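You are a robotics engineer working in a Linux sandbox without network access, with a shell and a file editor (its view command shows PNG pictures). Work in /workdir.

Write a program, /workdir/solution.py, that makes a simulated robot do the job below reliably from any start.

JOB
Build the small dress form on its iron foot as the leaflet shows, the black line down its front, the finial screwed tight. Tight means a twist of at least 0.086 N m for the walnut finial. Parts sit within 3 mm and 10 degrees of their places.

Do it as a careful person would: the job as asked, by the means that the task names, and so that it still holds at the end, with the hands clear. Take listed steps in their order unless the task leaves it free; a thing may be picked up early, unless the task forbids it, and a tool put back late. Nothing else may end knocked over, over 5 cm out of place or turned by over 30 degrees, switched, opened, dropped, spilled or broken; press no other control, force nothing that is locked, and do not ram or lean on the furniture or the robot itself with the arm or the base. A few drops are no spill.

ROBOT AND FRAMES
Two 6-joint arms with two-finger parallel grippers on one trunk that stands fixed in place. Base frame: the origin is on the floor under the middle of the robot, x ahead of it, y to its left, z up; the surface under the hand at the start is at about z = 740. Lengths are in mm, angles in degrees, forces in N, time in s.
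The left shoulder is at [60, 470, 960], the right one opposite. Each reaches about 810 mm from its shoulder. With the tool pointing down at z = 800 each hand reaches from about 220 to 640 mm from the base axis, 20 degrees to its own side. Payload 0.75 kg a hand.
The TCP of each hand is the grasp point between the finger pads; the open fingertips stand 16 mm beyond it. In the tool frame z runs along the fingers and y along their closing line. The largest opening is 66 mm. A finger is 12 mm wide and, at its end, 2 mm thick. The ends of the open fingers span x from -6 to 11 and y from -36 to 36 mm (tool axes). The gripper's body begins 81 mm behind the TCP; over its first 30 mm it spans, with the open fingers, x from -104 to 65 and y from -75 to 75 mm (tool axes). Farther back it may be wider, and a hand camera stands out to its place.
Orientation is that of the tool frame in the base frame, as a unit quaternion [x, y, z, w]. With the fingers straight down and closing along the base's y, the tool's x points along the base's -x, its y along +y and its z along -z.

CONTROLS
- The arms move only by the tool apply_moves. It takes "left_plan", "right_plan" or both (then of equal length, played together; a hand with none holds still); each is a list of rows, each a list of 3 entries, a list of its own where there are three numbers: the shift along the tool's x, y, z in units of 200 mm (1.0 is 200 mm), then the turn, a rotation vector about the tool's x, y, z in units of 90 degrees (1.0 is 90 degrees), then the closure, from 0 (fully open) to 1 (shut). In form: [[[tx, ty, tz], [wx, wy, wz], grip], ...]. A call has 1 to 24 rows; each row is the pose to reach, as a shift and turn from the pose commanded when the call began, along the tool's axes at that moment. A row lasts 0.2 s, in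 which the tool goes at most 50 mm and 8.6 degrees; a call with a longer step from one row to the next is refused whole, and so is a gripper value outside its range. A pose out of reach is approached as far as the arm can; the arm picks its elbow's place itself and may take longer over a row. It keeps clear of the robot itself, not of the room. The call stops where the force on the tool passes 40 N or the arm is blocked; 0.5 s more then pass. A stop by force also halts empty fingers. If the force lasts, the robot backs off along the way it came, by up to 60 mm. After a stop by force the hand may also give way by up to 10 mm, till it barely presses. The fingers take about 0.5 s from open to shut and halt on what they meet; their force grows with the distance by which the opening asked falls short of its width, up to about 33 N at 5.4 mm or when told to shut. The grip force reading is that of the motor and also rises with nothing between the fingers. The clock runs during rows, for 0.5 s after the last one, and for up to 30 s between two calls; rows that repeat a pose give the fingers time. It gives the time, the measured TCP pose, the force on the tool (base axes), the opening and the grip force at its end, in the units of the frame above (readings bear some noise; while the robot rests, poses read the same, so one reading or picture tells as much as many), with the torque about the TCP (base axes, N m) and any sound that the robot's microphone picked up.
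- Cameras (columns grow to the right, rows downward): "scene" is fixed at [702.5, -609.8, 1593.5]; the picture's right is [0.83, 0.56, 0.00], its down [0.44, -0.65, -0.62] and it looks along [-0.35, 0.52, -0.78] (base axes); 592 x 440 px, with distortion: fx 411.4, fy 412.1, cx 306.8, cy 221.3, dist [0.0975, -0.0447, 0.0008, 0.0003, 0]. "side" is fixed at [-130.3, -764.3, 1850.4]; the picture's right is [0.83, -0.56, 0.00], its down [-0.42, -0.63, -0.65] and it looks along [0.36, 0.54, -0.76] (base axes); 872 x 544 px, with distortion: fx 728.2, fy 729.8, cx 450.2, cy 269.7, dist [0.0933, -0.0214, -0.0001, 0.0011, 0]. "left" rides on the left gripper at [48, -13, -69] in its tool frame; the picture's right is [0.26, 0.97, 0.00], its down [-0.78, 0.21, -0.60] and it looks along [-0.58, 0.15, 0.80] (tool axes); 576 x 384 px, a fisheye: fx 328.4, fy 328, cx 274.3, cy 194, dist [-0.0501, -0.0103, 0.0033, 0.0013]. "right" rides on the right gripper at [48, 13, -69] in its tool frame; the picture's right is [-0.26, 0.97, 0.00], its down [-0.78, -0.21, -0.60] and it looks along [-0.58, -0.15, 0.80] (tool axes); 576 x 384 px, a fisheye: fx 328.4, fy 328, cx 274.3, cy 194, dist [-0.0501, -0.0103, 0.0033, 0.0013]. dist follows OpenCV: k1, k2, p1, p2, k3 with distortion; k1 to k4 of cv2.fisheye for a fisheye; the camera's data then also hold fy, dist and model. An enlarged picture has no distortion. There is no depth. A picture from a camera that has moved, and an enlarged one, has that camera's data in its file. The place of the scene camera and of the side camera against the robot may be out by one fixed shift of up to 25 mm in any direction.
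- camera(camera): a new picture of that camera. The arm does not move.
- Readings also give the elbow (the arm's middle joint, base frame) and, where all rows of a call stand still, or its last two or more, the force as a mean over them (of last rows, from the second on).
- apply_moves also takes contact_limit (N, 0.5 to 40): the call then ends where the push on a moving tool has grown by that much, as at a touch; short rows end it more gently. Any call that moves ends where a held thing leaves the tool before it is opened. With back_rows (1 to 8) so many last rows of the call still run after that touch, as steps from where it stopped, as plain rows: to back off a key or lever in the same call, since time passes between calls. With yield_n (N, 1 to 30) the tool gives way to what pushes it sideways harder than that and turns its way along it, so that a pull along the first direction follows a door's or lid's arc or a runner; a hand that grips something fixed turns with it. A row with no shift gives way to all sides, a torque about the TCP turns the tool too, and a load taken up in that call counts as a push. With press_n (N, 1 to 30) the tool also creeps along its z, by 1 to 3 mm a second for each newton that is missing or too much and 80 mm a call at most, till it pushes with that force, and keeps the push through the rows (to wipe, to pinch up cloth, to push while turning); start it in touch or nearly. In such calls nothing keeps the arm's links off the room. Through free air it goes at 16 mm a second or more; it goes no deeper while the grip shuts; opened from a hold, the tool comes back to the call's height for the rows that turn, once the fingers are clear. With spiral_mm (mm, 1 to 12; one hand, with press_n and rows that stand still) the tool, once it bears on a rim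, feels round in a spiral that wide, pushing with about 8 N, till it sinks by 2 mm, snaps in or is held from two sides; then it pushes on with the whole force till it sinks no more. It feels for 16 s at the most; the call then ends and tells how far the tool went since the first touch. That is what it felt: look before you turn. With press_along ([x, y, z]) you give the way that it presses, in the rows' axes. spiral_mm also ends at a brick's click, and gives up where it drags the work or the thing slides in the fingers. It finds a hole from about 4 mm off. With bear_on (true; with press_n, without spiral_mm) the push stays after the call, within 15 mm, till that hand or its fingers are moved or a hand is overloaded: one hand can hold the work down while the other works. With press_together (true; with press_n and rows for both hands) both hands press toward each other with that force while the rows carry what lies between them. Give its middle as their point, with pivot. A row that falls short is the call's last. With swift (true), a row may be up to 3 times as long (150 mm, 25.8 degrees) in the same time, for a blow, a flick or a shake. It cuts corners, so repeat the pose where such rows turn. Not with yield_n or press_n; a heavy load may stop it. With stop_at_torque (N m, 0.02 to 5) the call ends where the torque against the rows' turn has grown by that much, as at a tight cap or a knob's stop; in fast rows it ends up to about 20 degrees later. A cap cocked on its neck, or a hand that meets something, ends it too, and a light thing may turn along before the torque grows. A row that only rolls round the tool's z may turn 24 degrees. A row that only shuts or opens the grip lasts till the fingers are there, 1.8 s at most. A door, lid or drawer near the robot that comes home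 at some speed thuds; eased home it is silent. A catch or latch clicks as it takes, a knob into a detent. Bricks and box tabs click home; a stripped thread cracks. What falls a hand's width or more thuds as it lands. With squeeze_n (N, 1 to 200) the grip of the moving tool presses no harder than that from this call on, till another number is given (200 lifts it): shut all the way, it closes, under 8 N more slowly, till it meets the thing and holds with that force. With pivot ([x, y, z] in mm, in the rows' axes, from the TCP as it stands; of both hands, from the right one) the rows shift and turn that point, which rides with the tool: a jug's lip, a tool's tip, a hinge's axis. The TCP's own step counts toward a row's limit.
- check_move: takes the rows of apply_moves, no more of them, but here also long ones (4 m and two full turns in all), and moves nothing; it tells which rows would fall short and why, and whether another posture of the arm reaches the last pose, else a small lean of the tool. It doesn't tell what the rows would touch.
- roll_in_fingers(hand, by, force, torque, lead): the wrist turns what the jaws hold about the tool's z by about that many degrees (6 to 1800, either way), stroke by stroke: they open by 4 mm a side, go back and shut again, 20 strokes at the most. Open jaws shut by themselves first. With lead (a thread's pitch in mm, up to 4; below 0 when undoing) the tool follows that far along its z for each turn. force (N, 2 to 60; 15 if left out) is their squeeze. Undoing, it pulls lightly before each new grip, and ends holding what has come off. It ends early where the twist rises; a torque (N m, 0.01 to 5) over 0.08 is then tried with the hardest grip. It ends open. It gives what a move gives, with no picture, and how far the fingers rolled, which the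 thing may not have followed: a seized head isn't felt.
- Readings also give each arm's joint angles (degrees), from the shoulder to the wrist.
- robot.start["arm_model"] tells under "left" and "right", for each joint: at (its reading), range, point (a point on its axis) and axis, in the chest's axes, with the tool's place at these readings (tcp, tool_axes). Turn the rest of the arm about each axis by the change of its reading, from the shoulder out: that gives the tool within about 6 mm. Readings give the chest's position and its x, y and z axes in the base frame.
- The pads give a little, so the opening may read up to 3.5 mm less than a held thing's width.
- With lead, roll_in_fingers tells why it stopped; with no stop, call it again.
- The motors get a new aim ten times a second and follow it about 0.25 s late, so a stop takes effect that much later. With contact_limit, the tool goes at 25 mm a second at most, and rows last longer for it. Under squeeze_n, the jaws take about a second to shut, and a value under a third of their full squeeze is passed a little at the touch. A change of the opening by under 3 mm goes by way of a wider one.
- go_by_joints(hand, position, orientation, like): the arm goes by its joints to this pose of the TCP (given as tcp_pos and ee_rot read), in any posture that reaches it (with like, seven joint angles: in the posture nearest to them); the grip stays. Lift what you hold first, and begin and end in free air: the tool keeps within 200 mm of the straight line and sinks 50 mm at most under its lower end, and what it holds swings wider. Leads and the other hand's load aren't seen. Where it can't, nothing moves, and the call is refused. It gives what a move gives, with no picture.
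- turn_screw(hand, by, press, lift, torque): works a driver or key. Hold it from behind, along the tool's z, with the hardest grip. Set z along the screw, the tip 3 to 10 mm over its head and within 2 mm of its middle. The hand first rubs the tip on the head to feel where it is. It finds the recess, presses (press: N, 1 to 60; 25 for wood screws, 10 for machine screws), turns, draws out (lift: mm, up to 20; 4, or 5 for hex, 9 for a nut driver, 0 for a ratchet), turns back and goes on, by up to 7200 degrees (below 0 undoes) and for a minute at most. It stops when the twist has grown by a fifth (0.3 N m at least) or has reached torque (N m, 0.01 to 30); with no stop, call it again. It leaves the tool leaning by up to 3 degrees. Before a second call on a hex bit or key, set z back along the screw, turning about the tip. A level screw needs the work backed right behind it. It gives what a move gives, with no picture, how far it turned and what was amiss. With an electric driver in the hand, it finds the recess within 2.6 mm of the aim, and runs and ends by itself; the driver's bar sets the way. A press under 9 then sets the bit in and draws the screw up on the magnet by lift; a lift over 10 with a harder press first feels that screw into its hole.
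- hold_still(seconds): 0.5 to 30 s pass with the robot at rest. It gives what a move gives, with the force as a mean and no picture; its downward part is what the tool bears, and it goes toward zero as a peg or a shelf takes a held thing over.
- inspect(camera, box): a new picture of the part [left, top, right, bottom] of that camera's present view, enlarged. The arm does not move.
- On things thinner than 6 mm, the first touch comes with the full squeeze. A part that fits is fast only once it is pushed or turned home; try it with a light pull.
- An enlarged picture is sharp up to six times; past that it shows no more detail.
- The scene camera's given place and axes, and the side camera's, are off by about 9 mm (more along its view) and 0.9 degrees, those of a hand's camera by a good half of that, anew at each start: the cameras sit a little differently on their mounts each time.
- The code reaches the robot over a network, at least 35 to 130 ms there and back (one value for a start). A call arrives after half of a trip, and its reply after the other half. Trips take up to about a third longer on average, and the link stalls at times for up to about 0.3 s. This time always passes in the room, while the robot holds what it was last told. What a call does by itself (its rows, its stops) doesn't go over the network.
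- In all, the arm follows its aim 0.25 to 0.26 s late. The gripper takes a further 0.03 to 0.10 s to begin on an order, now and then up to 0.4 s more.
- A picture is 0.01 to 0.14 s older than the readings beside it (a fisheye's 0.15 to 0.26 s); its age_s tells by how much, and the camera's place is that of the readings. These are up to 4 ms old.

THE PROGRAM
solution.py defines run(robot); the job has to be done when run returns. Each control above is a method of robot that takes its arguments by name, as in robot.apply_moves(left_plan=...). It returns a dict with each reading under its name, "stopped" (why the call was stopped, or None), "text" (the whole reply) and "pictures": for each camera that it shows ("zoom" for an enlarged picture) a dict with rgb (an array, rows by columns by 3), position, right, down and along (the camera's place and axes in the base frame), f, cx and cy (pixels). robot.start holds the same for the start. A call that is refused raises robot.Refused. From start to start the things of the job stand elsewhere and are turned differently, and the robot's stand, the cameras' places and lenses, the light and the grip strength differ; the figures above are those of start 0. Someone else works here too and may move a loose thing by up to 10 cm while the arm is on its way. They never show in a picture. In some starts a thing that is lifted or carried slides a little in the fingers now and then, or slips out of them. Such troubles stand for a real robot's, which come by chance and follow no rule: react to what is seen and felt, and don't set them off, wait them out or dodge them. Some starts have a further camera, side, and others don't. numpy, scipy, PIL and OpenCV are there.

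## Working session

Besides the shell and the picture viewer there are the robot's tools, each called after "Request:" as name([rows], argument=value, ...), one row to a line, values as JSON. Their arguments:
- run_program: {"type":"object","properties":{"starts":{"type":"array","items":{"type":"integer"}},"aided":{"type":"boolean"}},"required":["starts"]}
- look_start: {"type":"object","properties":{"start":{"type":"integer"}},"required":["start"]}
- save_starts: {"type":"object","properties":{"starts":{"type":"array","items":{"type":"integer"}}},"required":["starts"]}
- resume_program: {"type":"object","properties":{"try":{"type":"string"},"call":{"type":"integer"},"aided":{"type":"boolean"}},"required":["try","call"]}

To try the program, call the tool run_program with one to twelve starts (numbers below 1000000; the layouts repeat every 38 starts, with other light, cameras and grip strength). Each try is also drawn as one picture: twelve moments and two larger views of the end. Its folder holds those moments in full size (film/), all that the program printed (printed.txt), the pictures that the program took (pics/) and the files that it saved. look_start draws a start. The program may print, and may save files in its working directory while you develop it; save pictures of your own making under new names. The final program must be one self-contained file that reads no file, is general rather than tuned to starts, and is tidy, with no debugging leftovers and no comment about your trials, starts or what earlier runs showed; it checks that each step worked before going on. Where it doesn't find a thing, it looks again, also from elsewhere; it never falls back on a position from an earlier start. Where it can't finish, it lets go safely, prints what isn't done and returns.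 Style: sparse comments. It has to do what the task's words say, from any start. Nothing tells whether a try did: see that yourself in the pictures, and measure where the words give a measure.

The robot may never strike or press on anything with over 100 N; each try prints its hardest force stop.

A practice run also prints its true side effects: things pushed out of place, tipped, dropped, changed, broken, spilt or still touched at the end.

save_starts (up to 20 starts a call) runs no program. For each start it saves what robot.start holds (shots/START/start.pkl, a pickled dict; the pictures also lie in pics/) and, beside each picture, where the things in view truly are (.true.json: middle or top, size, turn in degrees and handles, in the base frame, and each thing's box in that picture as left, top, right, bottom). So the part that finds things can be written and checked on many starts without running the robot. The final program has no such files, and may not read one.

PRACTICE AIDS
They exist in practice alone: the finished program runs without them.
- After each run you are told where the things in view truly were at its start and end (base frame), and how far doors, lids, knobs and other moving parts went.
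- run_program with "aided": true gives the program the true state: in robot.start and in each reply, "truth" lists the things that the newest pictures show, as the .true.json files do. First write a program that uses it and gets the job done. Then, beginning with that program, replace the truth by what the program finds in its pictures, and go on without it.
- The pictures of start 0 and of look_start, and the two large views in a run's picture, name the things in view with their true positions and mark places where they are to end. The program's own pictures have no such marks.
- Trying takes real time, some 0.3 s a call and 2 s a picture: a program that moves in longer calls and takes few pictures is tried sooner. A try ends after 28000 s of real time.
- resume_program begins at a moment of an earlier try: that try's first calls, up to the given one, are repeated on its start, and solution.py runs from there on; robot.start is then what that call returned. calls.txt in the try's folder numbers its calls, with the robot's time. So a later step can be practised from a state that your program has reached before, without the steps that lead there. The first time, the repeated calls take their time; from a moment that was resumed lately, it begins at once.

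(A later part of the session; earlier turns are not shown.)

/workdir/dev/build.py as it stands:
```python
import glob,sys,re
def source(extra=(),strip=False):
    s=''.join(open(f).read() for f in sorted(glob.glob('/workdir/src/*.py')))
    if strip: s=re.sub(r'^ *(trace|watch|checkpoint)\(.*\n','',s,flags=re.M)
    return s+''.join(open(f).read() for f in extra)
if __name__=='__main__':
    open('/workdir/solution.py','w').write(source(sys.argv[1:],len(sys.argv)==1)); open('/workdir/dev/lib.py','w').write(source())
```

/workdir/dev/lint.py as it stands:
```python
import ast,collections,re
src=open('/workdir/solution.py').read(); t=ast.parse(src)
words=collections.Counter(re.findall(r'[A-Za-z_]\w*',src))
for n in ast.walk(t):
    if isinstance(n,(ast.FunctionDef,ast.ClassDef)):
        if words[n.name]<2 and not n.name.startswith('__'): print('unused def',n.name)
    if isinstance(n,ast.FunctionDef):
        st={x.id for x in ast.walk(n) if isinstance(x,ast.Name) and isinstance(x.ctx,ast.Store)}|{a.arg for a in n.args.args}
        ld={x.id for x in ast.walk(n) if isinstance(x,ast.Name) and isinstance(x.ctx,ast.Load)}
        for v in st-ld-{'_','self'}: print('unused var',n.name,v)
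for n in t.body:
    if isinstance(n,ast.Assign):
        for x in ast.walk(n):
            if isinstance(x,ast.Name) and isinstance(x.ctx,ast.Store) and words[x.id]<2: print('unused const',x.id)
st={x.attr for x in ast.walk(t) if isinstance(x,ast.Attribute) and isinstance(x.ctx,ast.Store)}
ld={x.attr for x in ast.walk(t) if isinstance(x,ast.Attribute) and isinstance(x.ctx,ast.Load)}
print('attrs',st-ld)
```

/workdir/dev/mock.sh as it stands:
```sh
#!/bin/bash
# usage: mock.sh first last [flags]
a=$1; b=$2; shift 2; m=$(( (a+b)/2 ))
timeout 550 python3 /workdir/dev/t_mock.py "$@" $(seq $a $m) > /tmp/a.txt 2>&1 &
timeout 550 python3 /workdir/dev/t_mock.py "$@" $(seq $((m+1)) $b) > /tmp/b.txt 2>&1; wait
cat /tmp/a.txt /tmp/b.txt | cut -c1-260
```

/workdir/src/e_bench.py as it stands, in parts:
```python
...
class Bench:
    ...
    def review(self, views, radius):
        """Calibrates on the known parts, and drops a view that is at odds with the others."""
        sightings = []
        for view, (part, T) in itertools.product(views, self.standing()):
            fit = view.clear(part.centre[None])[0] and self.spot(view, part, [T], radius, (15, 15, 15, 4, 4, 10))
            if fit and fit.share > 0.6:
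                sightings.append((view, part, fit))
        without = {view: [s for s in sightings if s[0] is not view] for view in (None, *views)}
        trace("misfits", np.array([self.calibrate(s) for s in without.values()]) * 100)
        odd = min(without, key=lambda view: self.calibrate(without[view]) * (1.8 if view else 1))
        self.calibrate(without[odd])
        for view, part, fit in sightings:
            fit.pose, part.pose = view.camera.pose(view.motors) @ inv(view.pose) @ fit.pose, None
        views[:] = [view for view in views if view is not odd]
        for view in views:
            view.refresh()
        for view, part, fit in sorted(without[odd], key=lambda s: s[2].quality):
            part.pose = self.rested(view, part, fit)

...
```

```bash
cd /workdir && sed -i 's/self.calibrate(without\[view\]) \* (1.8 if view else 1))/self.calibrate(without[view]) + 0.4 * bool(view))/' src/e_bench.py && sed -i '/trace("misfits"/d' src/e_bench.py && (timeout 200 python3 dev/t_survey.py 034_start30 034_start36 | grep -v "^tips\|^     " &  timeout 200 python3 dev/t_survey.py 034_start34 | grep -v "^tips\|^     "; wait); dev/mock.sh 10 29 | grep -c "built 13 True"; cat /tmp/a.txt /tmp/b.txt | grep -v "built 13 True\|Setback"; python3 dev/build.py; awk 'length>120' solution.py; python3 dev/lint.py; grep -n "trace\|watch(\|checkpoint" solution.py; cp solution.py dev/final_c.py; wc -l solution.py
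```

```text
30 t 10.4 board [-1.99  3.99] -0.3 table 740.7 
36 t 9.6 board [-1.5  -7.17] -0.9 table 741.0 hem:12,Y-2,T11/13 belly:12,Y-1,T0/0 neck:10,Y-0,T0/0 ring:10,Y0,T0/0
34 t 23.5 board [-5.5   0.75] -0.3 table 741.7 column:MISSING plate:MISSING
0
~~~~~^^^^^^^^^^^^^^^^^^^^^^^^^
  File "/workdir/dev/lib.py", line 1637, in relocate
    self.carry(part, *move)
    ~~~~~~~~~~^^^^^^^^^^^^^
  File "/workdir/dev/lib.py", line 1641, in carry
    self.pick(arm, part, grip)
    ~~~~~~~~~^^^^^^^^^^^^^^^^^
  File "/workdir/dev/lib.py", line 1586, in pick
    self.close_on(arm, part, grip)
    ~~~~~~~~~~~~~^^^^^^^^^^^^^^^^^
  File "/workdir/dev/lib.py", line 1559, in close_on
    part.pose = self.bench.rested(view, part, fit)
                ~~~~~~~~~~~~~~~~~^^^^^^^^^^^^^^^^^
  File "/workdir/dev/lib.py", line 787, in rested
    ray = unit(centre - view.eye)
                        ^^^^^^^^
AttributeError: 'NoneType' object has no attribute 'eye'

10 built 1 False t 3 
~~~~~^^^^^^^^^^^^^^^^^^^^^^^^^
  File "/workdir/dev/lib.py", line 1637, in relocate
    self.carry(part, *move)
    ~~~~~~~~~~^^^^^^^^^^^^^
  File "/workdir/dev/lib.py", line 1641, in carry
    self.pick(arm, part, grip)
    ~~~~~~~~~^^^^^^^^^^^^^^^^^
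  File "/workdir/dev/lib.py", line 1586, in pick
    self.close_on(arm, part, grip)
    ~~~~~~~~~~~~~^^^^^^^^^^^^^^^^^
  File "/workdir/dev/lib.py", line 1559, in close_on
    part.pose = self.bench.rested(view, part, fit)
                ~~~~~~~~~~~~~~~~~^^^^^^^^^^^^^^^^^
  File "/workdir/dev/lib.py", line 787, in rested
    ray = unit(centre - view.eye)
                        ^^^^^^^^
AttributeError: 'NoneType' object has no attribute 'eye'

11 built 1 False t 4 
~~~~~^^^^^^^^^^^^^^^^^^^^^^^^^
  File "/workdir/dev/lib.py", line 1637, in relocate
    self.carry(part, *move)
    ~~~~~~~~~~^^^^^^^^^^^^^
  File "/workdir/dev/lib.py", line 1641, in carry
    self.pick(arm, part, grip)
    ~~~~~~~~~^^^^^^^^^^^^^^^^^
  File "/workdir/dev/lib.py", line 1586, in pick
    self.close_on(arm, part, grip)
    ~~~~~~~~~~~~~^^^^^^^^^^^^^^^^^
  File "/workdir/dev/lib.py", line 1559, in close_on
    part.pose = self.bench.rested(view, part, fit)
                ~~~~~~~~~~~~~~~~~^^^^^^^^^^^^^^^^^
  File "/workdir/dev/lib.py", line 787, in rested
    ray = unit(centre - view.eye)
                        ^^^^^^^^
AttributeError: 'NoneType' object has no attribute 'eye'

12 built 1 False t 3 
~~~~~^^^^^^^^^^^^^^^^^^^^^^^^^
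  File "/workdir/dev/lib.py", line 1637, in relocate
    self.carry(part, *move)
    ~~~~~~~~~~^^^^^^^^^^^^^
  File "/workdir/dev/lib.py", line 1641, in carry
    self.pick(arm, part, grip)
    ~~~~~~~~~^^^^^^^^^^^^^^^^^
  File "/workdir/dev/lib.py", line 1586, in pick
    self.close_on(arm, part, grip)
    ~~~~~~~~~~~~~^^^^^^^^^^^^^^^^^
  File "/workdir/dev/lib.py", line 1559, in close_on
    part.pose = self.bench.rested(view, part, fit)
                ~~~~~~~~~~~~~~~~~^^^^^^^^^^^^^^^^^
  File "/workdir/dev/lib.py", line 787, in rested
    ray = unit(centre - view.eye)
                        ^^^^^^^^
AttributeError: 'NoneType' object has no attribute 'eye'

13 built 1 False t 3 
~~~~~^^^^^^^^^^^^^^^^^^^^^^^^^
  File "/workdir/dev/lib.py", line 1637, in relocate
    self.carry(part, *move)
    ~~~~~~~~~~^^^^^^^^^^^^^
  File "/workdir/dev/lib.py", line 1641, in carry
    self.pick(arm, part, grip)
    ~~~~~~~~~^^^^^^^^^^^^^^^^^
  File "/workdir/dev/lib.py", line 1586, in pick
    self.close_on(arm, part, grip)
    ~~~~~~~~~~~~~^^^^^^^^^^^^^^^^^
  File "/workdir/dev/lib.py", line 1559, in close_on
    part.pose = self.bench.rested(view, part, fit)
                ~~~~~~~~~~~~~~~~~^^^^^^^^^^^^^^^^^
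  File "/workdir/dev/lib.py", line 787, in rested
    ray = unit(centre - view.eye)
                        ^^^^^^^^
AttributeError: 'NoneType' object has no attribute 'eye'

14 built 1 False t 4 
~~~~~^^^^^^^^^^^^^^^^^^^^^^^^^
  File "/workdir/dev/lib.py", line 1637, in relocate
    self.carry(part, *move)
    ~~~~~~~~~~^^^^^^^^^^^^^
  File "/workdir/dev/lib.py", line 1641, in carry
    self.pick(arm, part, grip)
    ~~~~~~~~~^^^^^^^^^^^^^^^^^
  File "/workdir/dev/lib.py", line 1586, in pick
    self.close_on(arm, part, grip)
    ~~~~~~~~~~~~~^^^^^^^^^^^^^^^^^
  File "/workdir/dev/lib.py", line 1559, in close_on
    part.pose = self.bench.rested(view, part, fit)
                ~~~~~~~~~~~~~~~~~^^^^^^^^^^^^^^^^^
  File "/workdir/dev/lib.py", line 787, in rested
    ray = unit(centre - view.eye)
                        ^^^^^^^^
AttributeError: 'NoneType' object has no attribute 'eye'

15 built 1 False t 4 
~~~~~^^^^^^^^^^^^^^^^^^^^^^^^^
  File "/workdir/dev/lib.py", line 1637, in relocate
    self.carry(part, *move)
    ~~~~~~~~~~^^^^^^^^^^^^^
  File "/workdir/dev/lib.py", line 1641, in carry
    self.pick(arm, part, grip)
    ~~~~~~~~~^^^^^^^^^^^^^^^^^
  File "/workdir/dev/lib.py", line 1586, in pick
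    self.close_on(arm, part, grip)
    ~~~~~~~~~~~~~^^^^^^^^^^^^^^^^^
  File "/workdir/dev/lib.py", line 1559, in close_on
    part.pose = self.bench.rested(view, part, fit)
                ~~~~~~~~~~~~~~~~~^^^^^^^^^^^^^^^^^
  File "/workdir/dev/lib.py", line 787, in rested
    ray = unit(centre - view.eye)
                        ^^^^^^^^
AttributeError: 'NoneType' object has no attribute 'eye'

16 built 1 False t 4 
~~~~~^^^^^^^^^^^^^^^^^^^^^^^^^
  File "/workdir/dev/lib.py", line 1637, in relocate
    self.carry(part, *move)
    ~~~~~~~~~~^^^^^^^^^^^^^
  File "/workdir/dev/lib.py", line 1641, in carry
    self.pick(arm, part, grip)
    ~~~~~~~~~^^^^^^^^^^^^^^^^^
  File "/workdir/dev/lib.py", line 1586, in pick
    self.close_on(arm, part, grip)
    ~~~~~~~~~~~~~^^^^^^^^^^^^^^^^^
  File "/workdir/dev/lib.py", line 1559, in close_on
    part.pose = self.bench.rested(view, part, fit)
                ~~~~~~~~~~~~~~~~~^^^^^^^^^^^^^^^^^
  File "/workdir/dev/lib.py", line 787, in rested
    ray = unit(centre - view.eye)
                        ^^^^^^^^
AttributeError: 'NoneType' object has no attribute 'eye'

17 built 1 False t 4 
~~~~~^^^^^^^^^^^^^^^^^^^^^^^^^
  File "/workdir/dev/lib.py", line 1637, in relocate
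    self.carry(part, *move)
    ~~~~~~~~~~^^^^^^^^^^^^^
  File "/workdir/dev/lib.py", line 1641, in carry
    self.pick(arm, part, grip)
    ~~~~~~~~~^^^^^^^^^^^^^^^^^
  File "/workdir/dev/lib.py", line 1586, in pick
    self.close_on(arm, part, grip)
    ~~~~~~~~~~~~~^^^^^^^^^^^^^^^^^
  File "/workdir/dev/lib.py", line 1559, in close_on
    part.pose = self.bench.rested(view, part, fit)
                ~~~~~~~~~~~~~~~~~^^^^^^^^^^^^^^^^^
  File "/workdir/dev/lib.py", line 787, in rested
    ray = unit(centre - view.eye)
                        ^^^^^^^^
AttributeError: 'NoneType' object has no attribute 'eye'

18 built 1 False t 3 
~~~~~^^^^^^^^^^^^^^^^^^^^^^^^^
  File "/workdir/dev/lib.py", line 1637, in relocate
    self.carry(part, *move)
    ~~~~~~~~~~^^^^^^^^^^^^^
  File "/workdir/dev/lib.py", line 1641, in carry
    self.pick(arm, part, grip)
    ~~~~~~~~~^^^^^^^^^^^^^^^^^
  File "/workdir/dev/lib.py", line 1586, in pick
    self.close_on(arm, part, grip)
    ~~~~~~~~~~~~~^^^^^^^^^^^^^^^^^
  File "/workdir/dev/lib.py", line 1559, in close_on
    part.pose = self.bench.rested(view, part, fit)
                ~~~~~~~~~~~~~~~~~^^^^^^^^^^^^^^^^^
  File "/workdir/dev/lib.py", line 787, in rested
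    ray = unit(centre - view.eye)
                        ^^^^^^^^
AttributeError: 'NoneType' object has no attribute 'eye'

19 built 1 False t 4 
~~~~~^^^^^^^^^^^^^^^^^^^^^^^^^
  File "/workdir/dev/lib.py", line 1637, in relocate
    self.carry(part, *move)
    ~~~~~~~~~~^^^^^^^^^^^^^
  File "/workdir/dev/lib.py", line 1641, in carry
    self.pick(arm, part, grip)
    ~~~~~~~~~^^^^^^^^^^^^^^^^^
  File "/workdir/dev/lib.py", line 1586, in pick
    self.close_on(arm, part, grip)
    ~~~~~~~~~~~~~^^^^^^^^^^^^^^^^^
  File "/workdir/dev/lib.py", line 1559, in close_on
    part.pose = self.bench.rested(view, part, fit)
                ~~~~~~~~~~~~~~~~~^^^^^^^^^^^^^^^^^
  File "/workdir/dev/lib.py", line 787, in rested
    ray = unit(centre - view.eye)
                        ^^^^^^^^
AttributeError: 'NoneType' object has no attribute 'eye'

20 built 1 False t 4 
~~~~~^^^^^^^^^^^^^^^^^^^^^^^^^
  File "/workdir/dev/lib.py", line 1637, in relocate
    self.carry(part, *move)
    ~~~~~~~~~~^^^^^^^^^^^^^
  File "/workdir/dev/lib.py", line 1641, in carry
    self.pick(arm, part, grip)
    ~~~~~~~~~^^^^^^^^^^^^^^^^^
  File "/workdir/dev/lib.py", line 1586, in pick
    self.close_on(arm, part, grip)
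    ~~~~~~~~~~~~~^^^^^^^^^^^^^^^^^
  File "/workdir/dev/lib.py", line 1559, in close_on
    part.pose = self.bench.rested(view, part, fit)
                ~~~~~~~~~~~~~~~~~^^^^^^^^^^^^^^^^^
  File "/workdir/dev/lib.py", line 787, in rested
    ray = unit(centre - view.eye)
                        ^^^^^^^^
AttributeError: 'NoneType' object has no attribute 'eye'

21 built 1 False t 4 
~~~~~^^^^^^^^^^^^^^^^^^^^^^^^^
  File "/workdir/dev/lib.py", line 1637, in relocate
    self.carry(part, *move)
    ~~~~~~~~~~^^^^^^^^^^^^^
  File "/workdir/dev/lib.py", line 1641, in carry
    self.pick(arm, part, grip)
    ~~~~~~~~~^^^^^^^^^^^^^^^^^
  File "/workdir/dev/lib.py", line 1586, in pick
    self.close_on(arm, part, grip)
    ~~~~~~~~~~~~~^^^^^^^^^^^^^^^^^
  File "/workdir/dev/lib.py", line 1559, in close_on
    part.pose = self.bench.rested(view, part, fit)
                ~~~~~~~~~~~~~~~~~^^^^^^^^^^^^^^^^^
  File "/workdir/dev/lib.py", line 787, in rested
    ray = unit(centre - view.eye)
                        ^^^^^^^^
AttributeError: 'NoneType' object has no attribute 'eye'

22 built 1 False t 4 
~~~~~^^^^^^^^^^^^^^^^^^^^^^^^^
  File "/workdir/dev/lib.py", line 1637, in relocate
    self.carry(part, *move)
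    ~~~~~~~~~~^^^^^^^^^^^^^
  File "/workdir/dev/lib.py", line 1641, in carry
    self.pick(arm, part, grip)
    ~~~~~~~~~^^^^^^^^^^^^^^^^^
  File "/workdir/dev/lib.py", line 1586, in pick
    self.close_on(arm, part, grip)
    ~~~~~~~~~~~~~^^^^^^^^^^^^^^^^^
  File "/workdir/dev/lib.py", line 1559, in close_on
    part.pose = self.bench.rested(view, part, fit)
                ~~~~~~~~~~~~~~~~~^^^^^^^^^^^^^^^^^
  File "/workdir/dev/lib.py", line 787, in rested
    ray = unit(centre - view.eye)
                        ^^^^^^^^
AttributeError: 'NoneType' object has no attribute 'eye'

23 built 1 False t 5 
r/dev/t_mock.py", line 77, in trial
    try: j.work()
         ~~~~~~^^
  File "/workdir/dev/lib.py", line 2000, in work
    self.step()
    ~~~~~~~~~^^
  File "/workdir/dev/lib.py", line 1955, in step
    self.slide_foot()
    ~~~~~~~~~~~~~~~^^
  File "/workdir/dev/lib.py", line 1650, in slide_foot
    self.close_on(arm, foot, grip)
    ~~~~~~~~~~~~~^^^^^^^^^^^^^^^^^
  File "/workdir/dev/lib.py", line 1559, in close_on
    part.pose = self.bench.rested(view, part, fit)
                ~~~~~~~~~~~~~~~~~^^^^^^^^^^^^^^^^^
  File "/workdir/dev/lib.py", line 787, in rested
    ray = unit(centre - view.eye)
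                        ^^^^^^^^
AttributeError: 'NoneType' object has no attribute 'eye'

24 built 1 False t 4 
~~~~~^^^^^^^^^^^^^^^^^^^^^^^^^
  File "/workdir/dev/lib.py", line 1637, in relocate
    self.carry(part, *move)
    ~~~~~~~~~~^^^^^^^^^^^^^
  File "/workdir/dev/lib.py", line 1641, in carry
    self.pick(arm, part, grip)
    ~~~~~~~~~^^^^^^^^^^^^^^^^^
  File "/workdir/dev/lib.py", line 1586, in pick
    self.close_on(arm, part, grip)
    ~~~~~~~~~~~~~^^^^^^^^^^^^^^^^^
  File "/workdir/dev/lib.py", line 1559, in close_on
    part.pose = self.bench.rested(view, part, fit)
                ~~~~~~~~~~~~~~~~~^^^^^^^^^^^^^^^^^
  File "/workdir/dev/lib.py", line 787, in rested
    ray = unit(centre - view.eye)
                        ^^^^^^^^
AttributeError: 'NoneType' object has no attribute 'eye'

25 built 1 False t 4 
~~~~~^^^^^^^^^^^^^^^^^^^^^^^^^
  File "/workdir/dev/lib.py", line 1637, in relocate
    self.carry(part, *move)
    ~~~~~~~~~~^^^^^^^^^^^^^
  File "/workdir/dev/lib.py", line 1641, in carry
    self.pick(arm, part, grip)
    ~~~~~~~~~^^^^^^^^^^^^^^^^^
  File "/workdir/dev/lib.py", line 1586, in pick
    self.close_on(arm, part, grip)
    ~~~~~~~~~~~~~^^^^^^^^^^^^^^^^^
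  File "/workdir/dev/lib.py", line 1559, in close_on
    part.pose = self.bench.rested(view, part, fit)
                ~~~~~~~~~~~~~~~~~^^^^^^^^^^^^^^^^^
  File "/workdir/dev/lib.py", line 787, in rested
    ray = unit(centre - view.eye)
                        ^^^^^^^^
AttributeError: 'NoneType' object has no attribute 'eye'

26 built 1 False t 4 
~~~~~^^^^^^^^^^^^^^^^^^^^^^^^^
  File "/workdir/dev/lib.py", line 1637, in relocate
    self.carry(part, *move)
    ~~~~~~~~~~^^^^^^^^^^^^^
  File "/workdir/dev/lib.py", line 1641, in carry
    self.pick(arm, part, grip)
    ~~~~~~~~~^^^^^^^^^^^^^^^^^
  File "/workdir/dev/lib.py", line 1586, in pick
    self.close_on(arm, part, grip)
    ~~~~~~~~~~~~~^^^^^^^^^^^^^^^^^
  File "/workdir/dev/lib.py", line 1559, in close_on
    part.pose = self.bench.rested(view, part, fit)
                ~~~~~~~~~~~~~~~~~^^^^^^^^^^^^^^^^^
  File "/workdir/dev/lib.py", line 787, in rested
    ray = unit(centre - view.eye)
                        ^^^^^^^^
AttributeError: 'NoneType' object has no attribute 'eye'

27 built 1 False t 4 
~~~~~^^^^^^^^^^^^^^^^^^^^^^^^^
  File "/workdir/dev/lib.py", line 1637, in relocate
    self.carry(part, *move)
    ~~~~~~~~~~^^^^^^^^^^^^^
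  File "/workdir/dev/lib.py", line 1641, in carry
    self.pick(arm, part, grip)
    ~~~~~~~~~^^^^^^^^^^^^^^^^^
  File "/workdir/dev/lib.py", line 1586, in pick
    self.close_on(arm, part, grip)
    ~~~~~~~~~~~~~^^^^^^^^^^^^^^^^^
  File "/workdir/dev/lib.py", line 1559, in close_on
    part.pose = self.bench.rested(view, part, fit)
                ~~~~~~~~~~~~~~~~~^^^^^^^^^^^^^^^^^
  File "/workdir/dev/lib.py", line 787, in rested
    ray = unit(centre - view.eye)
                        ^^^^^^^^
AttributeError: 'NoneType' object has no attribute 'eye'

28 built 1 False t 4 
~~~~~^^^^^^^^^^^^^^^^^^^^^^^^^
  File "/workdir/dev/lib.py", line 1637, in relocate
    self.carry(part, *move)
    ~~~~~~~~~~^^^^^^^^^^^^^
  File "/workdir/dev/lib.py", line 1641, in carry
    self.pick(arm, part, grip)
    ~~~~~~~~~^^^^^^^^^^^^^^^^^
  File "/workdir/dev/lib.py", line 1586, in pick
    self.close_on(arm, part, grip)
    ~~~~~~~~~~~~~^^^^^^^^^^^^^^^^^
  File "/workdir/dev/lib.py", line 1559, in close_on
    part.pose = self.bench.rested(view, part, fit)
                ~~~~~~~~~~~~~~~~~^^^^^^^^^^^^^^^^^
  File "/workdir/dev/lib.py", line 787, in rested
    ray = unit(centre - view.eye)
                        ^^^^^^^^
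AttributeError: 'NoneType' object has no attribute 'eye'

29 built 1 False t 3 
unused var edges_from eye
attrs set()
61:    c = (np.trace(R) - 1) / 2
1998 solution.py
```

```bash
cd /workdir && grep -n "note" dev/t_mock.py dev/hooks.py
```

```text
dev/t_mock.py:8:        s.j,s.rng,s.t=j,rng,0; s.T={p:p.pose for p in j.kit}; s.a={a.side:dict(arm=a,q=PARK.copy(),m=PARK.copy(),w=66.,held=None) for a in j.arms}; s.notes=[]; s.turned=0
dev/t_mock.py:39:                a['held']=None; a['w']=0; stop='dropped'; s.scatter(p,U[:3,3],s.rng.random()<.6); s.notes.append('drop:%s/%d'%(p.name,tilt_of(s.T[p])))
dev/t_mock.py:67:    j.look_at,j.hunt,j.survey=look,hunt,lambda:None; j.bench.note=lambda v,p,f:setattr(p,'pose',f.pose)
dev/t_mock.py:71:        if a[0]=='TROUBLE' and 'dropped' not in str(a[1]): m.notes.append(str(a[1])[:48])
dev/t_mock.py:79:    print(seed,'built',j.built,j.tight,'t %.0f'%m.t,'; '.join(dict.fromkeys(m.notes)),flush=True)
```

```bash
cd /workdir && sed -i "s/j.bench.note=lambda v,p,f:setattr(p,'pose',f.pose)/j.bench.rested=lambda v,p,f:f.pose/" dev/t_mock.py && dev/mock.sh 10 29 | grep -c "built 13 True"; cat /tmp/a.txt /tmp/b.txt | grep -v "built 13 True\|Setback" | head; python3 dev/build.py; cmp solution.py dev/final_c.py
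```

```text
20
```

```bash
cd /workdir && cmp solution.py dev/final_c.py && ls runs | tail -3
```

```text
034_start35
034_start36
034_start37
```

Request:
run_program(starts=[35,36,59,60,61,62])

```text
start 35: the program ran to its end; ended at 811 s after 511 calls; force stops 0; side effects: none; picture: runs/036_start35/film.png
truly, at the start (base frame, mm): black iron foot middle [517.0, 47.0, 763.0], turned 24.0 degrees; walnut column middle [391.0, 66.0, 781.0], turned -164.0 degrees; walnut hem plate middle [515.0, 190.0, 760.0], turned -23.0 degrees; linen hem section middle [326.0, -346.0, 765.0], turned 47.0 degrees; linen hip section middle [340.0, -51.0, 765.0], turned -118.0 degrees; linen belly section middle [465.0, -197.0, 765.0], turned -35.0 degrees; linen waist section middle [291.0, 259.0, 765.0], turned 177.0 degrees; linen rib section middle [321.0, 152.0, 765.0], turned -167.0 degrees; linen bust section middle [533.0, 369.0, 765.0], turned -164.0 degrees; linen shoulder section middle [483.0, -319.0, 765.0], turned -23.0 degrees; linen neck middle [381.0, -166.0, 769.0], turned -49.0 degrees; silver neck ring middle [508.0, -100.0, 754.0], turned 133.0 degrees; walnut finial middle [284.0, 83.0, 761.0], turned -8.0 degrees; dress form work board middle [412.0, 35.0, 744.0], turned -91.0 degrees; dress form leaflet middle [747.0, -35.0, 873.0], turned -97.0 degrees
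truly, at the end (base frame, mm): black iron foot middle [437.0, 234.0, 763.0], turned 23.0 degrees; walnut column middle [437.0, 233.0, 801.0], turned 23.0 degrees; walnut hem plate middle [436.0, 235.0, 835.0], turned 23.0 degrees; linen hem section middle [436.0, 235.0, 853.0], turned 22.0 degrees; linen hip section middle [436.0, 235.0, 877.0], turned 22.0 degrees; linen belly section middle [436.0, 234.0, 901.0], turned 23.0 degrees; linen waist section middle [436.0, 233.0, 925.0], turned 23.0 degrees; linen rib section middle [437.0, 230.0, 949.0], turned 24.0 degrees; linen bust section middle [438.0, 229.0, 973.0], turned 24.0 degrees; linen shoulder section middle [436.0, 232.0, 997.0], turned 23.0 degrees; linen neck middle [436.0, 234.0, 1024.0], turned 24.0 degrees; silver neck ring middle [437.0, 234.0, 1029.0], turned 167.0 degrees; walnut finial middle [436.0, 234.0, 1047.0], turned -3.0 degrees
The dress form is built and its finial is tight.

start 36: the program ran to its end; ended at 934 s after 772 calls; force stops 0; side effects: none; picture: runs/036_start36/film.png
truly, at the start (base frame, mm): black iron foot middle [518.0, -17.0, 763.0], turned -91.0 degrees; walnut column middle [611.0, 161.0, 781.0], turned -1.0 degrees; walnut hem plate middle [452.0, 198.0, 760.0], turned 116.0 degrees; linen hem section middle [400.0, -419.0, 763.0], turned -153.0 degrees; linen hip section middle [330.0, 388.0, 764.0], turned -60.0 degrees; linen belly section middle [517.0, -398.0, 765.0], turned 91.0 degrees; linen waist section middle [329.0, 88.0, 765.0], turned -6.0 degrees; linen rib section middle [324.0, -259.0, 765.0], turned 178.0 degrees; linen bust section middle [349.0, 214.0, 765.0], turned -11.0 degrees; linen shoulder section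 middle [399.0, -163.0, 765.0], turned -157.0 degrees; linen neck middle [359.0, -331.0, 769.0], turned 134.0 degrees; silver neck ring middle [607.0, -128.0, 754.0], turned -134.0 degrees; walnut finial middle [422.0, 49.0, 761.0], turned 1.0 degrees; dress form work board middle [458.0, -16.0, 744.0], turned -91.0 degrees
truly, at the end (base frame, mm): black iron foot middle [439.0, -215.0, 763.0], turned -92.0 degrees; walnut column middle [440.0, -214.0, 801.0], turned -92.0 degrees; walnut hem plate middle [441.0, -214.0, 835.0], turned -92.0 degrees; linen hem section middle [442.0, -214.0, 853.0], turned -92.0 degrees; linen hip section middle [442.0, -214.0, 877.0], turned -91.0 degrees; linen belly section middle [441.0, -214.0, 901.0], turned -91.0 degrees; linen waist section middle [439.0, -214.0, 925.0], turned -91.0 degrees; linen rib section middle [436.0, -214.0, 949.0], turned -91.0 degrees; linen bust section middle [510.0, -19.0, 764.0], turned -69.0 degrees; linen shoulder section middle [598.0, -299.0, 765.0], turned 167.0 degrees; linen neck middle [359.0, -331.0, 769.0], turned 134.0 degrees; silver neck ring middle [548.0, -205.0, 754.0], turned -136.0 degrees; walnut finial middle [422.0, 49.0, 761.0], turned 1.0 degrees
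Setback: the fingers missed the ring.
Setback: a move stopped in row 14 (right hand): the held thing left the tool; the commanded pose is now the measured one.
Setback: the bust is not to be seen.
Setback: the bust is not to be seen.
Setback: the bust is not to be seen.
Setback: the bust is not to be seen.
Setback: the bust is not to be seen.
Setback: the bust is not to be seen.
Setback: the bust is not to be seen.
Setback: the bust is not to be seen.
Setback: the bust is not to be seen.
Setback: the bust is not to be seen.
Setback: the bust is not to be seen.
Setback: the bust is not to be seen.
Not done: the bust is not on, the shoulder is not on, the neck is not on, the ring is not on, the finial is not on (the bust is not to be seen).

start 59: the program ran to its end; ended at 877 s after 552 calls; force stops 0; side effects: none; picture: runs/036_start59/film.png
truly, at the start (base frame, mm): black iron foot middle [522.0, -10.0, 763.0], turned -90.0 degrees; walnut column middle [391.0, 28.0, 781.0], turned 91.0 degrees; walnut hem plate middle [589.0, 305.0, 760.0], turned 96.0 degrees; linen hem section middle [412.0, -287.0, 765.0], turned -22.0 degrees; linen hip section middle [463.0, 347.0, 765.0], turned 16.0 degrees; linen belly section middle [529.0, -136.0, 765.0], turned 90.0 degrees; linen waist section middle [371.0, 350.0, 765.0], turned 106.0 degrees; linen rib section middle [484.0, -397.0, 765.0], turned -51.0 degrees; linen bust section middle [379.0, 133.0, 765.0], turned 93.0 degrees; linen shoulder section middle [362.0, -121.0, 765.0], turned 176.0 degrees; linen neck middle [642.0, -90.0, 760.0], turned 48.0 degrees; silver neck ring middle [620.0, -155.0, 754.0], turned 165.0 degrees; walnut finial middle [347.0, 40.0, 761.0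], turned -90.0 degrees; dress form work board middle [462.0, -10.0, 744.0], turned -90.0 degrees
truly, at the end (base frame, mm): black iron foot middle [425.0, 206.0, 763.0], turned -88.0 degrees; walnut column middle [425.0, 205.0, 801.0], turned -87.0 degrees; walnut hem plate middle [427.0, 206.0, 835.0], turned -86.0 degrees; linen hem section middle [427.0, 206.0, 853.0], turned -88.0 degrees; linen hip section middle [427.0, 206.0, 877.0], turned -90.0 degrees; linen belly section middle [426.0, 205.0, 901.0], turned -89.0 degrees; linen waist section middle [425.0, 205.0, 925.0], turned -88.0 degrees; linen rib section middle [422.0, 205.0, 949.0], turned -87.0 degrees; linen bust section middle [421.0, 205.0, 973.0], turned -87.0 degrees; linen shoulder section middle [424.0, 205.0, 997.0], turned -88.0 degrees; linen neck middle [426.0, 205.0, 1024.0], turned -87.0 degrees; silver neck ring middle [426.0, 205.0, 1029.0], turned -158.0 degrees; walnut finial middle [426.0, 205.0, 1047.0], turned -93.0 degrees
Setback: the neck has shifted in the fingers.
The dress form is built and its finial is tight.

start 60: the program ran to its end; ended at 831 s after 542 calls; force stops 0; side effects: none; picture: runs/036_start60/film.png
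truly, at the start (base frame, mm): black iron foot middle [539.0, 3.0, 763.0], turned 93.0 degrees; walnut column middle [555.0, 130.0, 781.0], turned 57.0 degrees; walnut hem plate middle [544.0, 360.0, 760.0], turned 78.0 degrees; linen hem section middle [350.0, -259.0, 765.0], turned -79.0 degrees; linen hip section middle [396.0, 384.0, 764.0], turned -166.0 degrees; linen belly section middle [521.0, -212.0, 765.0], turned -65.0 degrees; linen waist section middle [327.0, 116.0, 765.0], turned -123.0 degrees; linen rib section middle [447.0, -355.0, 765.0], turned -103.0 degrees; linen bust section middle [442.0, 175.0, 765.0], turned -94.0 degrees; linen shoulder section middle [605.0, -115.0, 765.0], turned -170.0 degrees; linen neck middle [332.0, -110.0, 769.0], turned -75.0 degrees; silver neck ring middle [309.0, -22.0, 754.0], turned 138.0 degrees; walnut finial middle [441.0, 21.0, 761.0], turned 37.0 degrees; dress form work board middle [471.0, -14.0, 744.0], turned -91.0 degrees
truly, at the end (base frame, mm): black iron foot middle [457.0, 264.0, 763.0], turned 96.0 degrees; walnut column middle [457.0, 264.0, 801.0], turned 96.0 degrees; walnut hem plate middle [455.0, 263.0, 835.0], turned 97.0 degrees; linen hem section middle [455.0, 263.0, 853.0], turned 95.0 degrees; linen hip section middle [454.0, 263.0, 877.0], turned 94.0 degrees; linen belly section middle [455.0, 263.0, 901.0], turned 96.0 degrees; linen waist section middle [457.0, 263.0, 925.0], turned 96.0 degrees; linen rib section middle [460.0, 263.0, 949.0], turned 97.0 degrees; linen bust section middle [460.0, 263.0, 973.0], turned 96.0 degrees; linen shoulder section middle [457.0, 263.0, 997.0], turned 95.0 degrees; linen neck middle [455.0, 263.0, 1024.0], turned 96.0 degrees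; silver neck ring middle [454.0, 263.0, 1029.0], turned 155.0 degrees; walnut finial middle [455.0, 263.0, 1047.0], turned 38.0 degrees
Setback: no arm can bring the ring within reach.
The dress form is built and its finial is tight.

start 61: the program ran to its end; ended at 772 s after 519 calls; force stops 0; side effects: none; picture: runs/036_start61/film.png
truly, at the start (base frame, mm): black iron foot middle [520.0, -101.0, 763.0], turned -137.0 degrees; walnut column middle [484.0, 163.0, 781.0], turned -6.0 degrees; walnut hem plate middle [391.0, 297.0, 757.0], turned -93.0 degrees; linen hem section middle [329.0, -467.0, 765.0], turned -128.0 degrees; linen hip section middle [501.0, 57.0, 765.0], turned 133.0 degrees; linen belly section middle [513.0, -355.0, 765.0], turned 125.0 degrees; linen waist section middle [548.0, 180.0, 765.0], turned 14.0 degrees; linen rib section middle [375.0, -238.0, 765.0], turned -55.0 degrees; linen bust section middle [295.0, 181.0, 765.0], turned -17.0 degrees; linen shoulder section middle [414.0, -355.0, 765.0], turned 93.0 degrees; linen neck middle [352.0, -130.0, 769.0], turned 40.0 degrees; silver neck ring middle [325.0, 9.0, 754.0], turned -43.0 degrees; walnut finial middle [268.0, -61.0, 761.0], turned -46.0 degrees; dress form work board middle [412.0, -110.0, 744.0], turned -91.0 degrees
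truly, at the end (base frame, mm): black iron foot middle [435.0, -227.0, 763.0], turned -136.0 degrees; walnut column middle [435.0, -227.0, 801.0], turned -136.0 degrees; walnut hem plate middle [436.0, -228.0, 835.0], turned -135.0 degrees; linen hem section middle [437.0, -229.0, 853.0], turned -137.0 degrees; linen hip section middle [437.0, -229.0, 877.0], turned -137.0 degrees; linen belly section middle [437.0, -228.0, 901.0], turned -136.0 degrees; linen waist section middle [435.0, -226.0, 925.0], turned -135.0 degrees; linen rib section middle [433.0, -224.0, 949.0], turned -135.0 degrees; linen bust section middle [432.0, -223.0, 973.0], turned -135.0 degrees; linen shoulder section middle [434.0, -225.0, 997.0], turned -134.0 degrees; linen neck middle [435.0, -226.0, 1024.0], turned -134.0 degrees; silver neck ring middle [435.0, -227.0, 1029.0], turned -78.0 degrees; walnut finial middle [435.0, -226.0, 1047.0], turned -97.0 degrees
The dress form is built and its finial is tight.

start 62: the program ran to its end; ended at 803 s after 530 calls; force stops 0; side effects: none; picture: runs/036_start62/film.png
truly, at the start (base frame, mm): black iron foot middle [514.0, -139.0, 763.0], turned 109.0 degrees; walnut column middle [590.0, 163.0, 781.0], turned 139.0 degrees; walnut hem plate middle [564.0, 83.0, 760.0], turned 108.0 degrees; linen hem section middle [369.0, -407.0, 765.0], turned -83.0 degrees; linen hip section middle [369.0, 173.0, 765.0], turned 28.0 degrees; linen belly section middle [568.0, -498.0, 765.0], turned -125.0 degrees; linen waist section middle [468.0, 189.0, 765.0], turned -117.0 degrees; linen rib section middle [344.0, -281.0, 765.0], turned -50.0 degrees; linen bust section middle [396.0, -37.0, 765.0],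 turned 92.0 degrees; linen shoulder section middle [323.0, -531.0, 765.0], turned -64.0 degrees; linen neck middle [401.0, -196.0, 769.0], turned -135.0 degrees; silver neck ring middle [634.0, -157.0, 752.0], turned -153.0 degrees; walnut finial middle [383.0, -110.0, 761.0], turned 111.0 degrees; dress form work board middle [465.0, -157.0, 744.0], turned -90.0 degrees
truly, at the end (base frame, mm): black iron foot middle [469.0, -312.0, 763.0], turned 110.0 degrees; walnut column middle [470.0, -312.0, 801.0], turned 110.0 degrees; walnut hem plate middle [469.0, -313.0, 835.0], turned 110.0 degrees; linen hem section middle [469.0, -313.0, 853.0], turned 110.0 degrees; linen hip section middle [469.0, -313.0, 877.0], turned 110.0 degrees; linen belly section middle [470.0, -313.0, 901.0], turned 111.0 degrees; linen waist section middle [471.0, -312.0, 925.0], turned 111.0 degrees; linen rib section middle [474.0, -311.0, 949.0], turned 112.0 degrees; linen bust section middle [475.0, -311.0, 973.0], turned 113.0 degrees; linen shoulder section middle [472.0, -312.0, 997.0], turned 111.0 degrees; linen neck middle [470.0, -312.0, 1024.0], turned 112.0 degrees; silver neck ring middle [470.0, -312.0, 1029.0], turned 175.0 degrees; walnut finial middle [470.0, -312.0, 1047.0], turned 63.0 degrees
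Setback: the waist is not where it was.
The dress form is built and its finial is tight.
```

View /workdir/runs/036_start36/film.png

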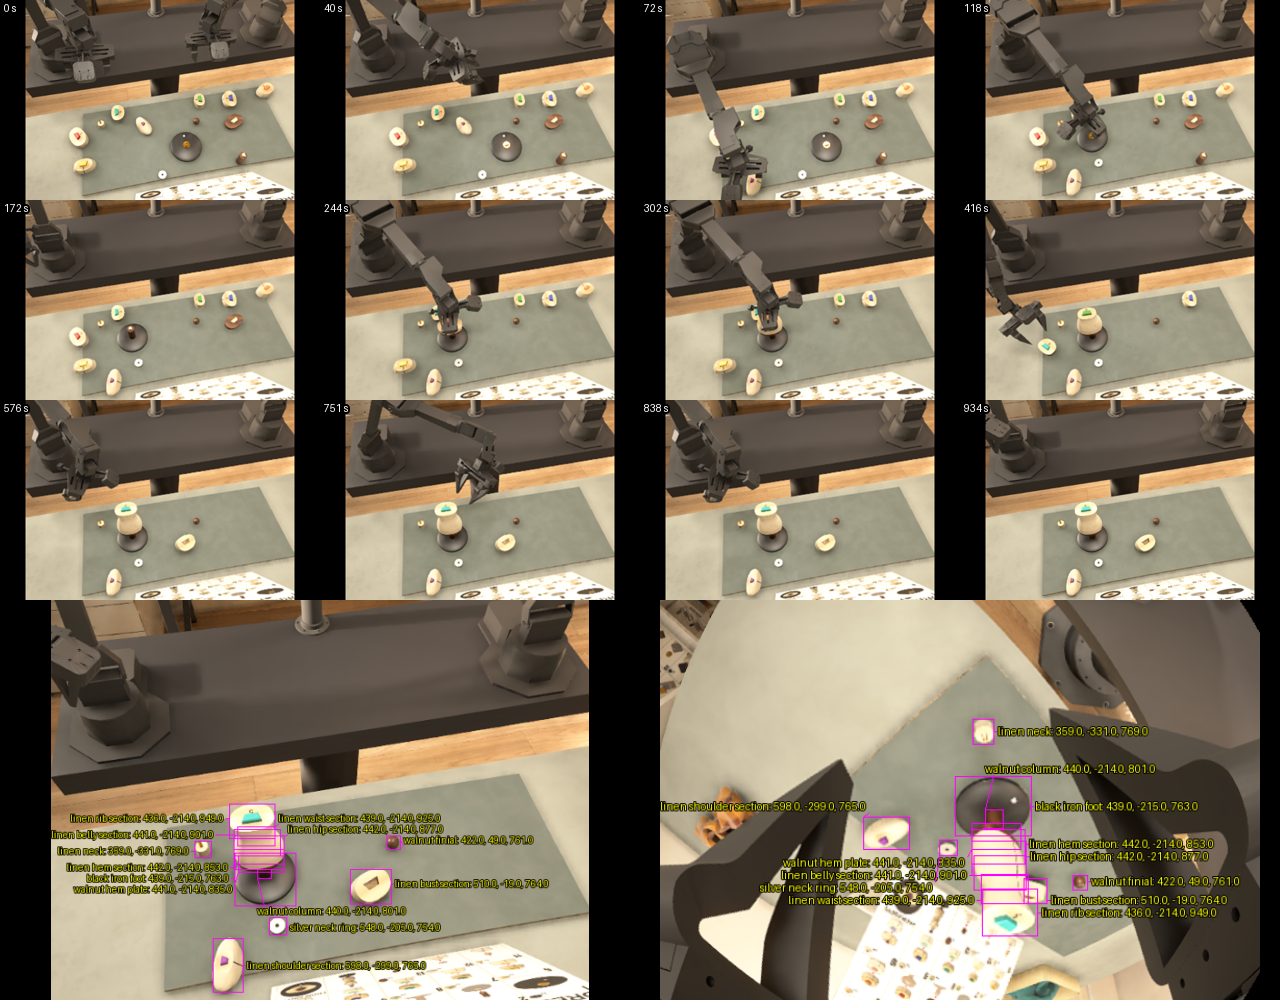

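```bash
cd /workdir; cat dev/sheet.py; grep -n "left the tool" -B3 -A12 runs/036_start36/calls.txt | cut -c1-170; ls runs/036_start36/pics | wc -l; cat src/b_parts.py
```

```text
import sys,glob,cv2,numpy as np
run,a,b=sys.argv[1],int(sys.argv[2]),int(sys.argv[3]); w=int(sys.argv[4]) if len(sys.argv)>4 else 170
fs=[f for f in sorted(glob.glob(f'/workdir/runs/{run}/pics/*_zoom.png')) if a<=int(f.split('/')[-1][:3])<=b]
ims=[]
for f in fs:
    im=cv2.imread(f); s=w/max(im.shape[:2]); im=cv2.resize(im,None,fx=s,fy=s,interpolation=cv2.INTER_AREA); c=np.zeros((w,w,3),np.uint8); c[:im.shape[0],:im.shape[1]]=im[:w,:w]
    cv2.putText(c,f.split('/')[-1][:3],(2,14),0,.5,(255,0,255),2); ims.append(c)
n=1700//w; ims+=[ims[0]*0]*(-len(ims)%n)
cv2.imwrite('/tmp/m.png',np.vstack([np.hstack(ims[k:k+n]) for k in range(0,len(ims),n)]))
776


# ---------------------------------------------------------------- the kit

BIG_KEY, SMALL_KEY, PEG = (32, 22, 14), (15, 8, 11), 9
BOARD, LEAFLET = np.array([165.0, 390.0, 9.0]), np.array([148.0, 210.0, 265.0])

# The torso every 6 mm, its shoulders every 3 mm: half width, depth to the front, depth to the back, bust.
TORSO_LEVELS = np.r_[0:144:6, 144:169:3]
TORSO = np.array([
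    [42.0, 42.9, 43.5, 43.9, 44.0, 43.6, 42.6, 41.4, 40.0, 38.2, 35.8, 33.5, 31.5, 30.1, 29.5, 30.0, 31.0,
     32.2, 33.4, 34.8, 36.0, 36.9, 37.6, 38.3, 39.6, 41.3, 43.3, 44.8, 44.6, 42.9, 39.2, 31.3, 19.0],
    [25.0, 25.4, 25.7, 25.9, 26.0, 26.0, 25.8, 25.5, 25.1, 24.5, 23.6, 22.7, 22.1, 21.8, 21.9, 22.4, 23.1,
     24.4, 25.8, 27.3, 28.6, 29.7, 29.9, 28.7, 27.0, 25.3, 23.5, 21.6, 20.0, 18.5, 17.1, 15.5, 14.1],
    [28.0, 28.9, 29.5, 29.9, 30.0, 29.7, 29.0, 28.1, 27.1, 25.7, 24.2, 22.7, 21.6, 20.7, 20.3, 20.3, 20.6,
     21.0, 21.6, 22.2, 22.6, 22.9, 23.2, 23.1, 23.6, 23.3, 22.8, 22.2, 21.5, 20.5, 19.1, 17.2, 15.0],
    [0] * 18 + [0.3, 0.65, 1.25, 2.15, 2.55, 1.65] + [0] * 9]).T


class Part:
    """Origin: the middle of the underside. The front is -y. `height` is where the next part sits."""

    def __init__(self, name, height, solids, is_round=False, keyed=True):
        self.name, self.height, self.solids, self.round, self.keyed = name, height, solids, is_round, keyed
        self.corners = np.concatenate([solid.corners for solid in solids])
        self.half = np.abs(solids[0].points[:, :2]).max(0)
        self.top, self.slab = self.corners[:, 2].max(), height < 1.2 * self.half.min()
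        self.middle = UP * height / 2
        self.radius = norm(self.corners - self.middle).max()
        self.pose = self.last_seen = self.missed_at = None

    @property
    def centre(self):
        return apply(self.pose, self.middle)

    def attitudes(self, tumbled=False):
        """The ways it may rest, each with its middle over the origin."""
        if tumbled and not self.round:
            tips = np.arange(0, 360, 2.0)
            lows = np.array([apply(pose(turn=(tip, 0, 0)), self.corners - self.middle)[:, 2].min() for tip in tips])
            tips = tips[np.all([lows > np.roll(lows, k) for k in (-3, -2, -1, 1, 2, 3)], 0)]
        else:
            tips = [0, 92] if not self.slab or tumbled and self.name == "ring" else [0]
        poses = [spin(yaw) @ pose(turn=(tip, 0, 0)) for tip in tips
                 for yaw in (range(0, 360, 15 if self.radius > 20 else 45) if tip or self.keyed else [0])]
        return [placed(T, self.middle, UP * -apply(T, self.corners - self.middle)[:, 2].min()) for T in poses]

    def distance(self, points):
        """Roughly how far points, given in its own frame, lie outside it."""
        nearest = np.inf
        for solid in self.solids:
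            if not solid.flat:
                half, p = np.ptp(solid.corners, axis=0) / 2, np.abs(points - solid.middle) + 1e-6
                k = norm(p[:, :2] / half[:2])
                aside = k * (k - 1) / norm(p[:, :2] / half[:2] ** 2) - 1
                nearest = np.minimum(nearest, np.maximum(aside, p[:, 2] - half[2]))
        return nearest


def peg(z, key, paint):
    return Solid([trapezoid(z, *key), trapezoid(z + PEG - 1.95, *key), trapezoid(z + PEG, *key, 1.75)], paint)


def socket(key):
    return Solid([trapezoid(0, *key, -0.3)[::-1]])


def turned(heights, radii, paint, crease=28, n=48):
    return Solid([oval(z, r, n=n) for z, r in zip(heights, radii)], paint, crease)


def section(name, k, paint, key):
    rings = []
    for z, (a, front, back, bust) in zip(TORSO_LEVELS - 24 * k, TORSO):
        if 0 <= z <= 24:
            ring = oval(z, a, front, back, 2.33, 72)
            aside = np.degrees(np.arctan2(ring[:, 0], -ring[:, 1]))
            swell = bust * sum(np.exp(-((aside - lobe) / 36.6) ** 2) for lobe in (-27, 27))
            rings.append(ring + unit(ring * [1, 1, 0]) * swell[:, None])
    seam = np.array(rings)[:, 54]
    line = Solid([np.r_[seam + [0.93, -0.1, 0], seam[::-1] - [0.93, 0.1, 0]]])
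    rim = [Solid(rings[-1:])] if key == SMALL_KEY else []
    return Part(name, 24, [Solid(rings, "linen", 40), peg(24, key, paint), socket(BIG_KEY), line] + rim)


def make_kit():
    """The parts in the leaflet's order."""
    dome = turned([0, 7.3, 9.1, 12.4, 14.5, 15.5, 16.3], [60, 60, 57, 48, 36, 24, 14], "iron", 70, 72)
    dot = Solid([oval(14.3, 4, n=24) - [0, 40, 0]], "white")
    plate = Solid([oval(0, 41.6, 24.0, 27.1, 2.33, 72), oval(13, 42, 25, 28, 2.33, 72)], "walnut")
    column = turned(np.linspace(0, 55, 7), [13.4, 13.3, 12.9, 12.4, 12.7, 13.2, 13.5], "walnut")
    neck = turned(np.linspace(0, 20, 4), [13.55, 12.8, 12.45, 12.6], "linen")
    stud = turned([20, 38.4, 40], [2.95, 2.95, 2], "brass", 45, 24)
    finial = turned([3.1, 6.2, 17.5, 20.5, 23, 25], [9.2, 12.7, 12.7, 10.3, 7.3, 2.2], "walnut", 60)
    bore = Solid([oval(0, 3.5, n=24)[::-1]])
    torso = zip(["hem", "hip", "belly", "waist", "rib", "bust", "shoulder"],
                ["red", "orange", "yellow", "green", "teal", "blue", "purple"])
    return [Part("foot", 20, [dome, peg(20, SMALL_KEY, "brass"), turned([16.3, 20], [13.55] * 2, None), dot], True),
            Part("column", 55, [column, peg(55, SMALL_KEY, "linen"), socket(SMALL_KEY)], True),
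            Part("plate", 13, [plate, peg(13, BIG_KEY, "linen"), socket(SMALL_KEY)]),
            *[section(name, k, paint, BIG_KEY if k < 6 else SMALL_KEY) for k, (name, paint) in enumerate(torso)],
            Part("neck", 20, [neck, stud, socket(SMALL_KEY)], True, False),
            Part("ring", 10, [turned([0, 10], [14.5] * 2, "silver"), Solid([oval(10, 3.5, n=24)]), bore], True, False),
            Part("finial", 25, [finial, turned([0, 3.1], [8.9] * 2, None), bore], True, False)]


def make_neck_underside():
    return Part("underside", 0, [Solid([oval(0, 13.55)[::-1]]), socket(SMALL_KEY)])


def make_fingertips():
    """The outlines of the open fingers' ends, in the tool frame."""
    tip = np.array([[12.4, 42.9, -5], [8.4, 33, 16], [-1.95, 33, 16], [-8.7, 34.7, -5]])
    return Part("fingertips", 16, [Wire([tip]), Wire([tip * [1, -1, 1]])])


def make_board():
    """Origin: the middle of its top."""
    x, y, _ = BOARD
    return Part("board", 0, [Solid([rectangle(0, -x, x, -y, y)])])


def make_leaflet():
    """The sheet on its stand. Origin: the middle of its lower edge; it leans back along +x."""
    back, half, top = LEAFLET
    return Part("leaflet", top, [Solid([rectangle(8, 0, 2, -half, half), rectangle(top, back, back + 2, -half, half)])])
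```

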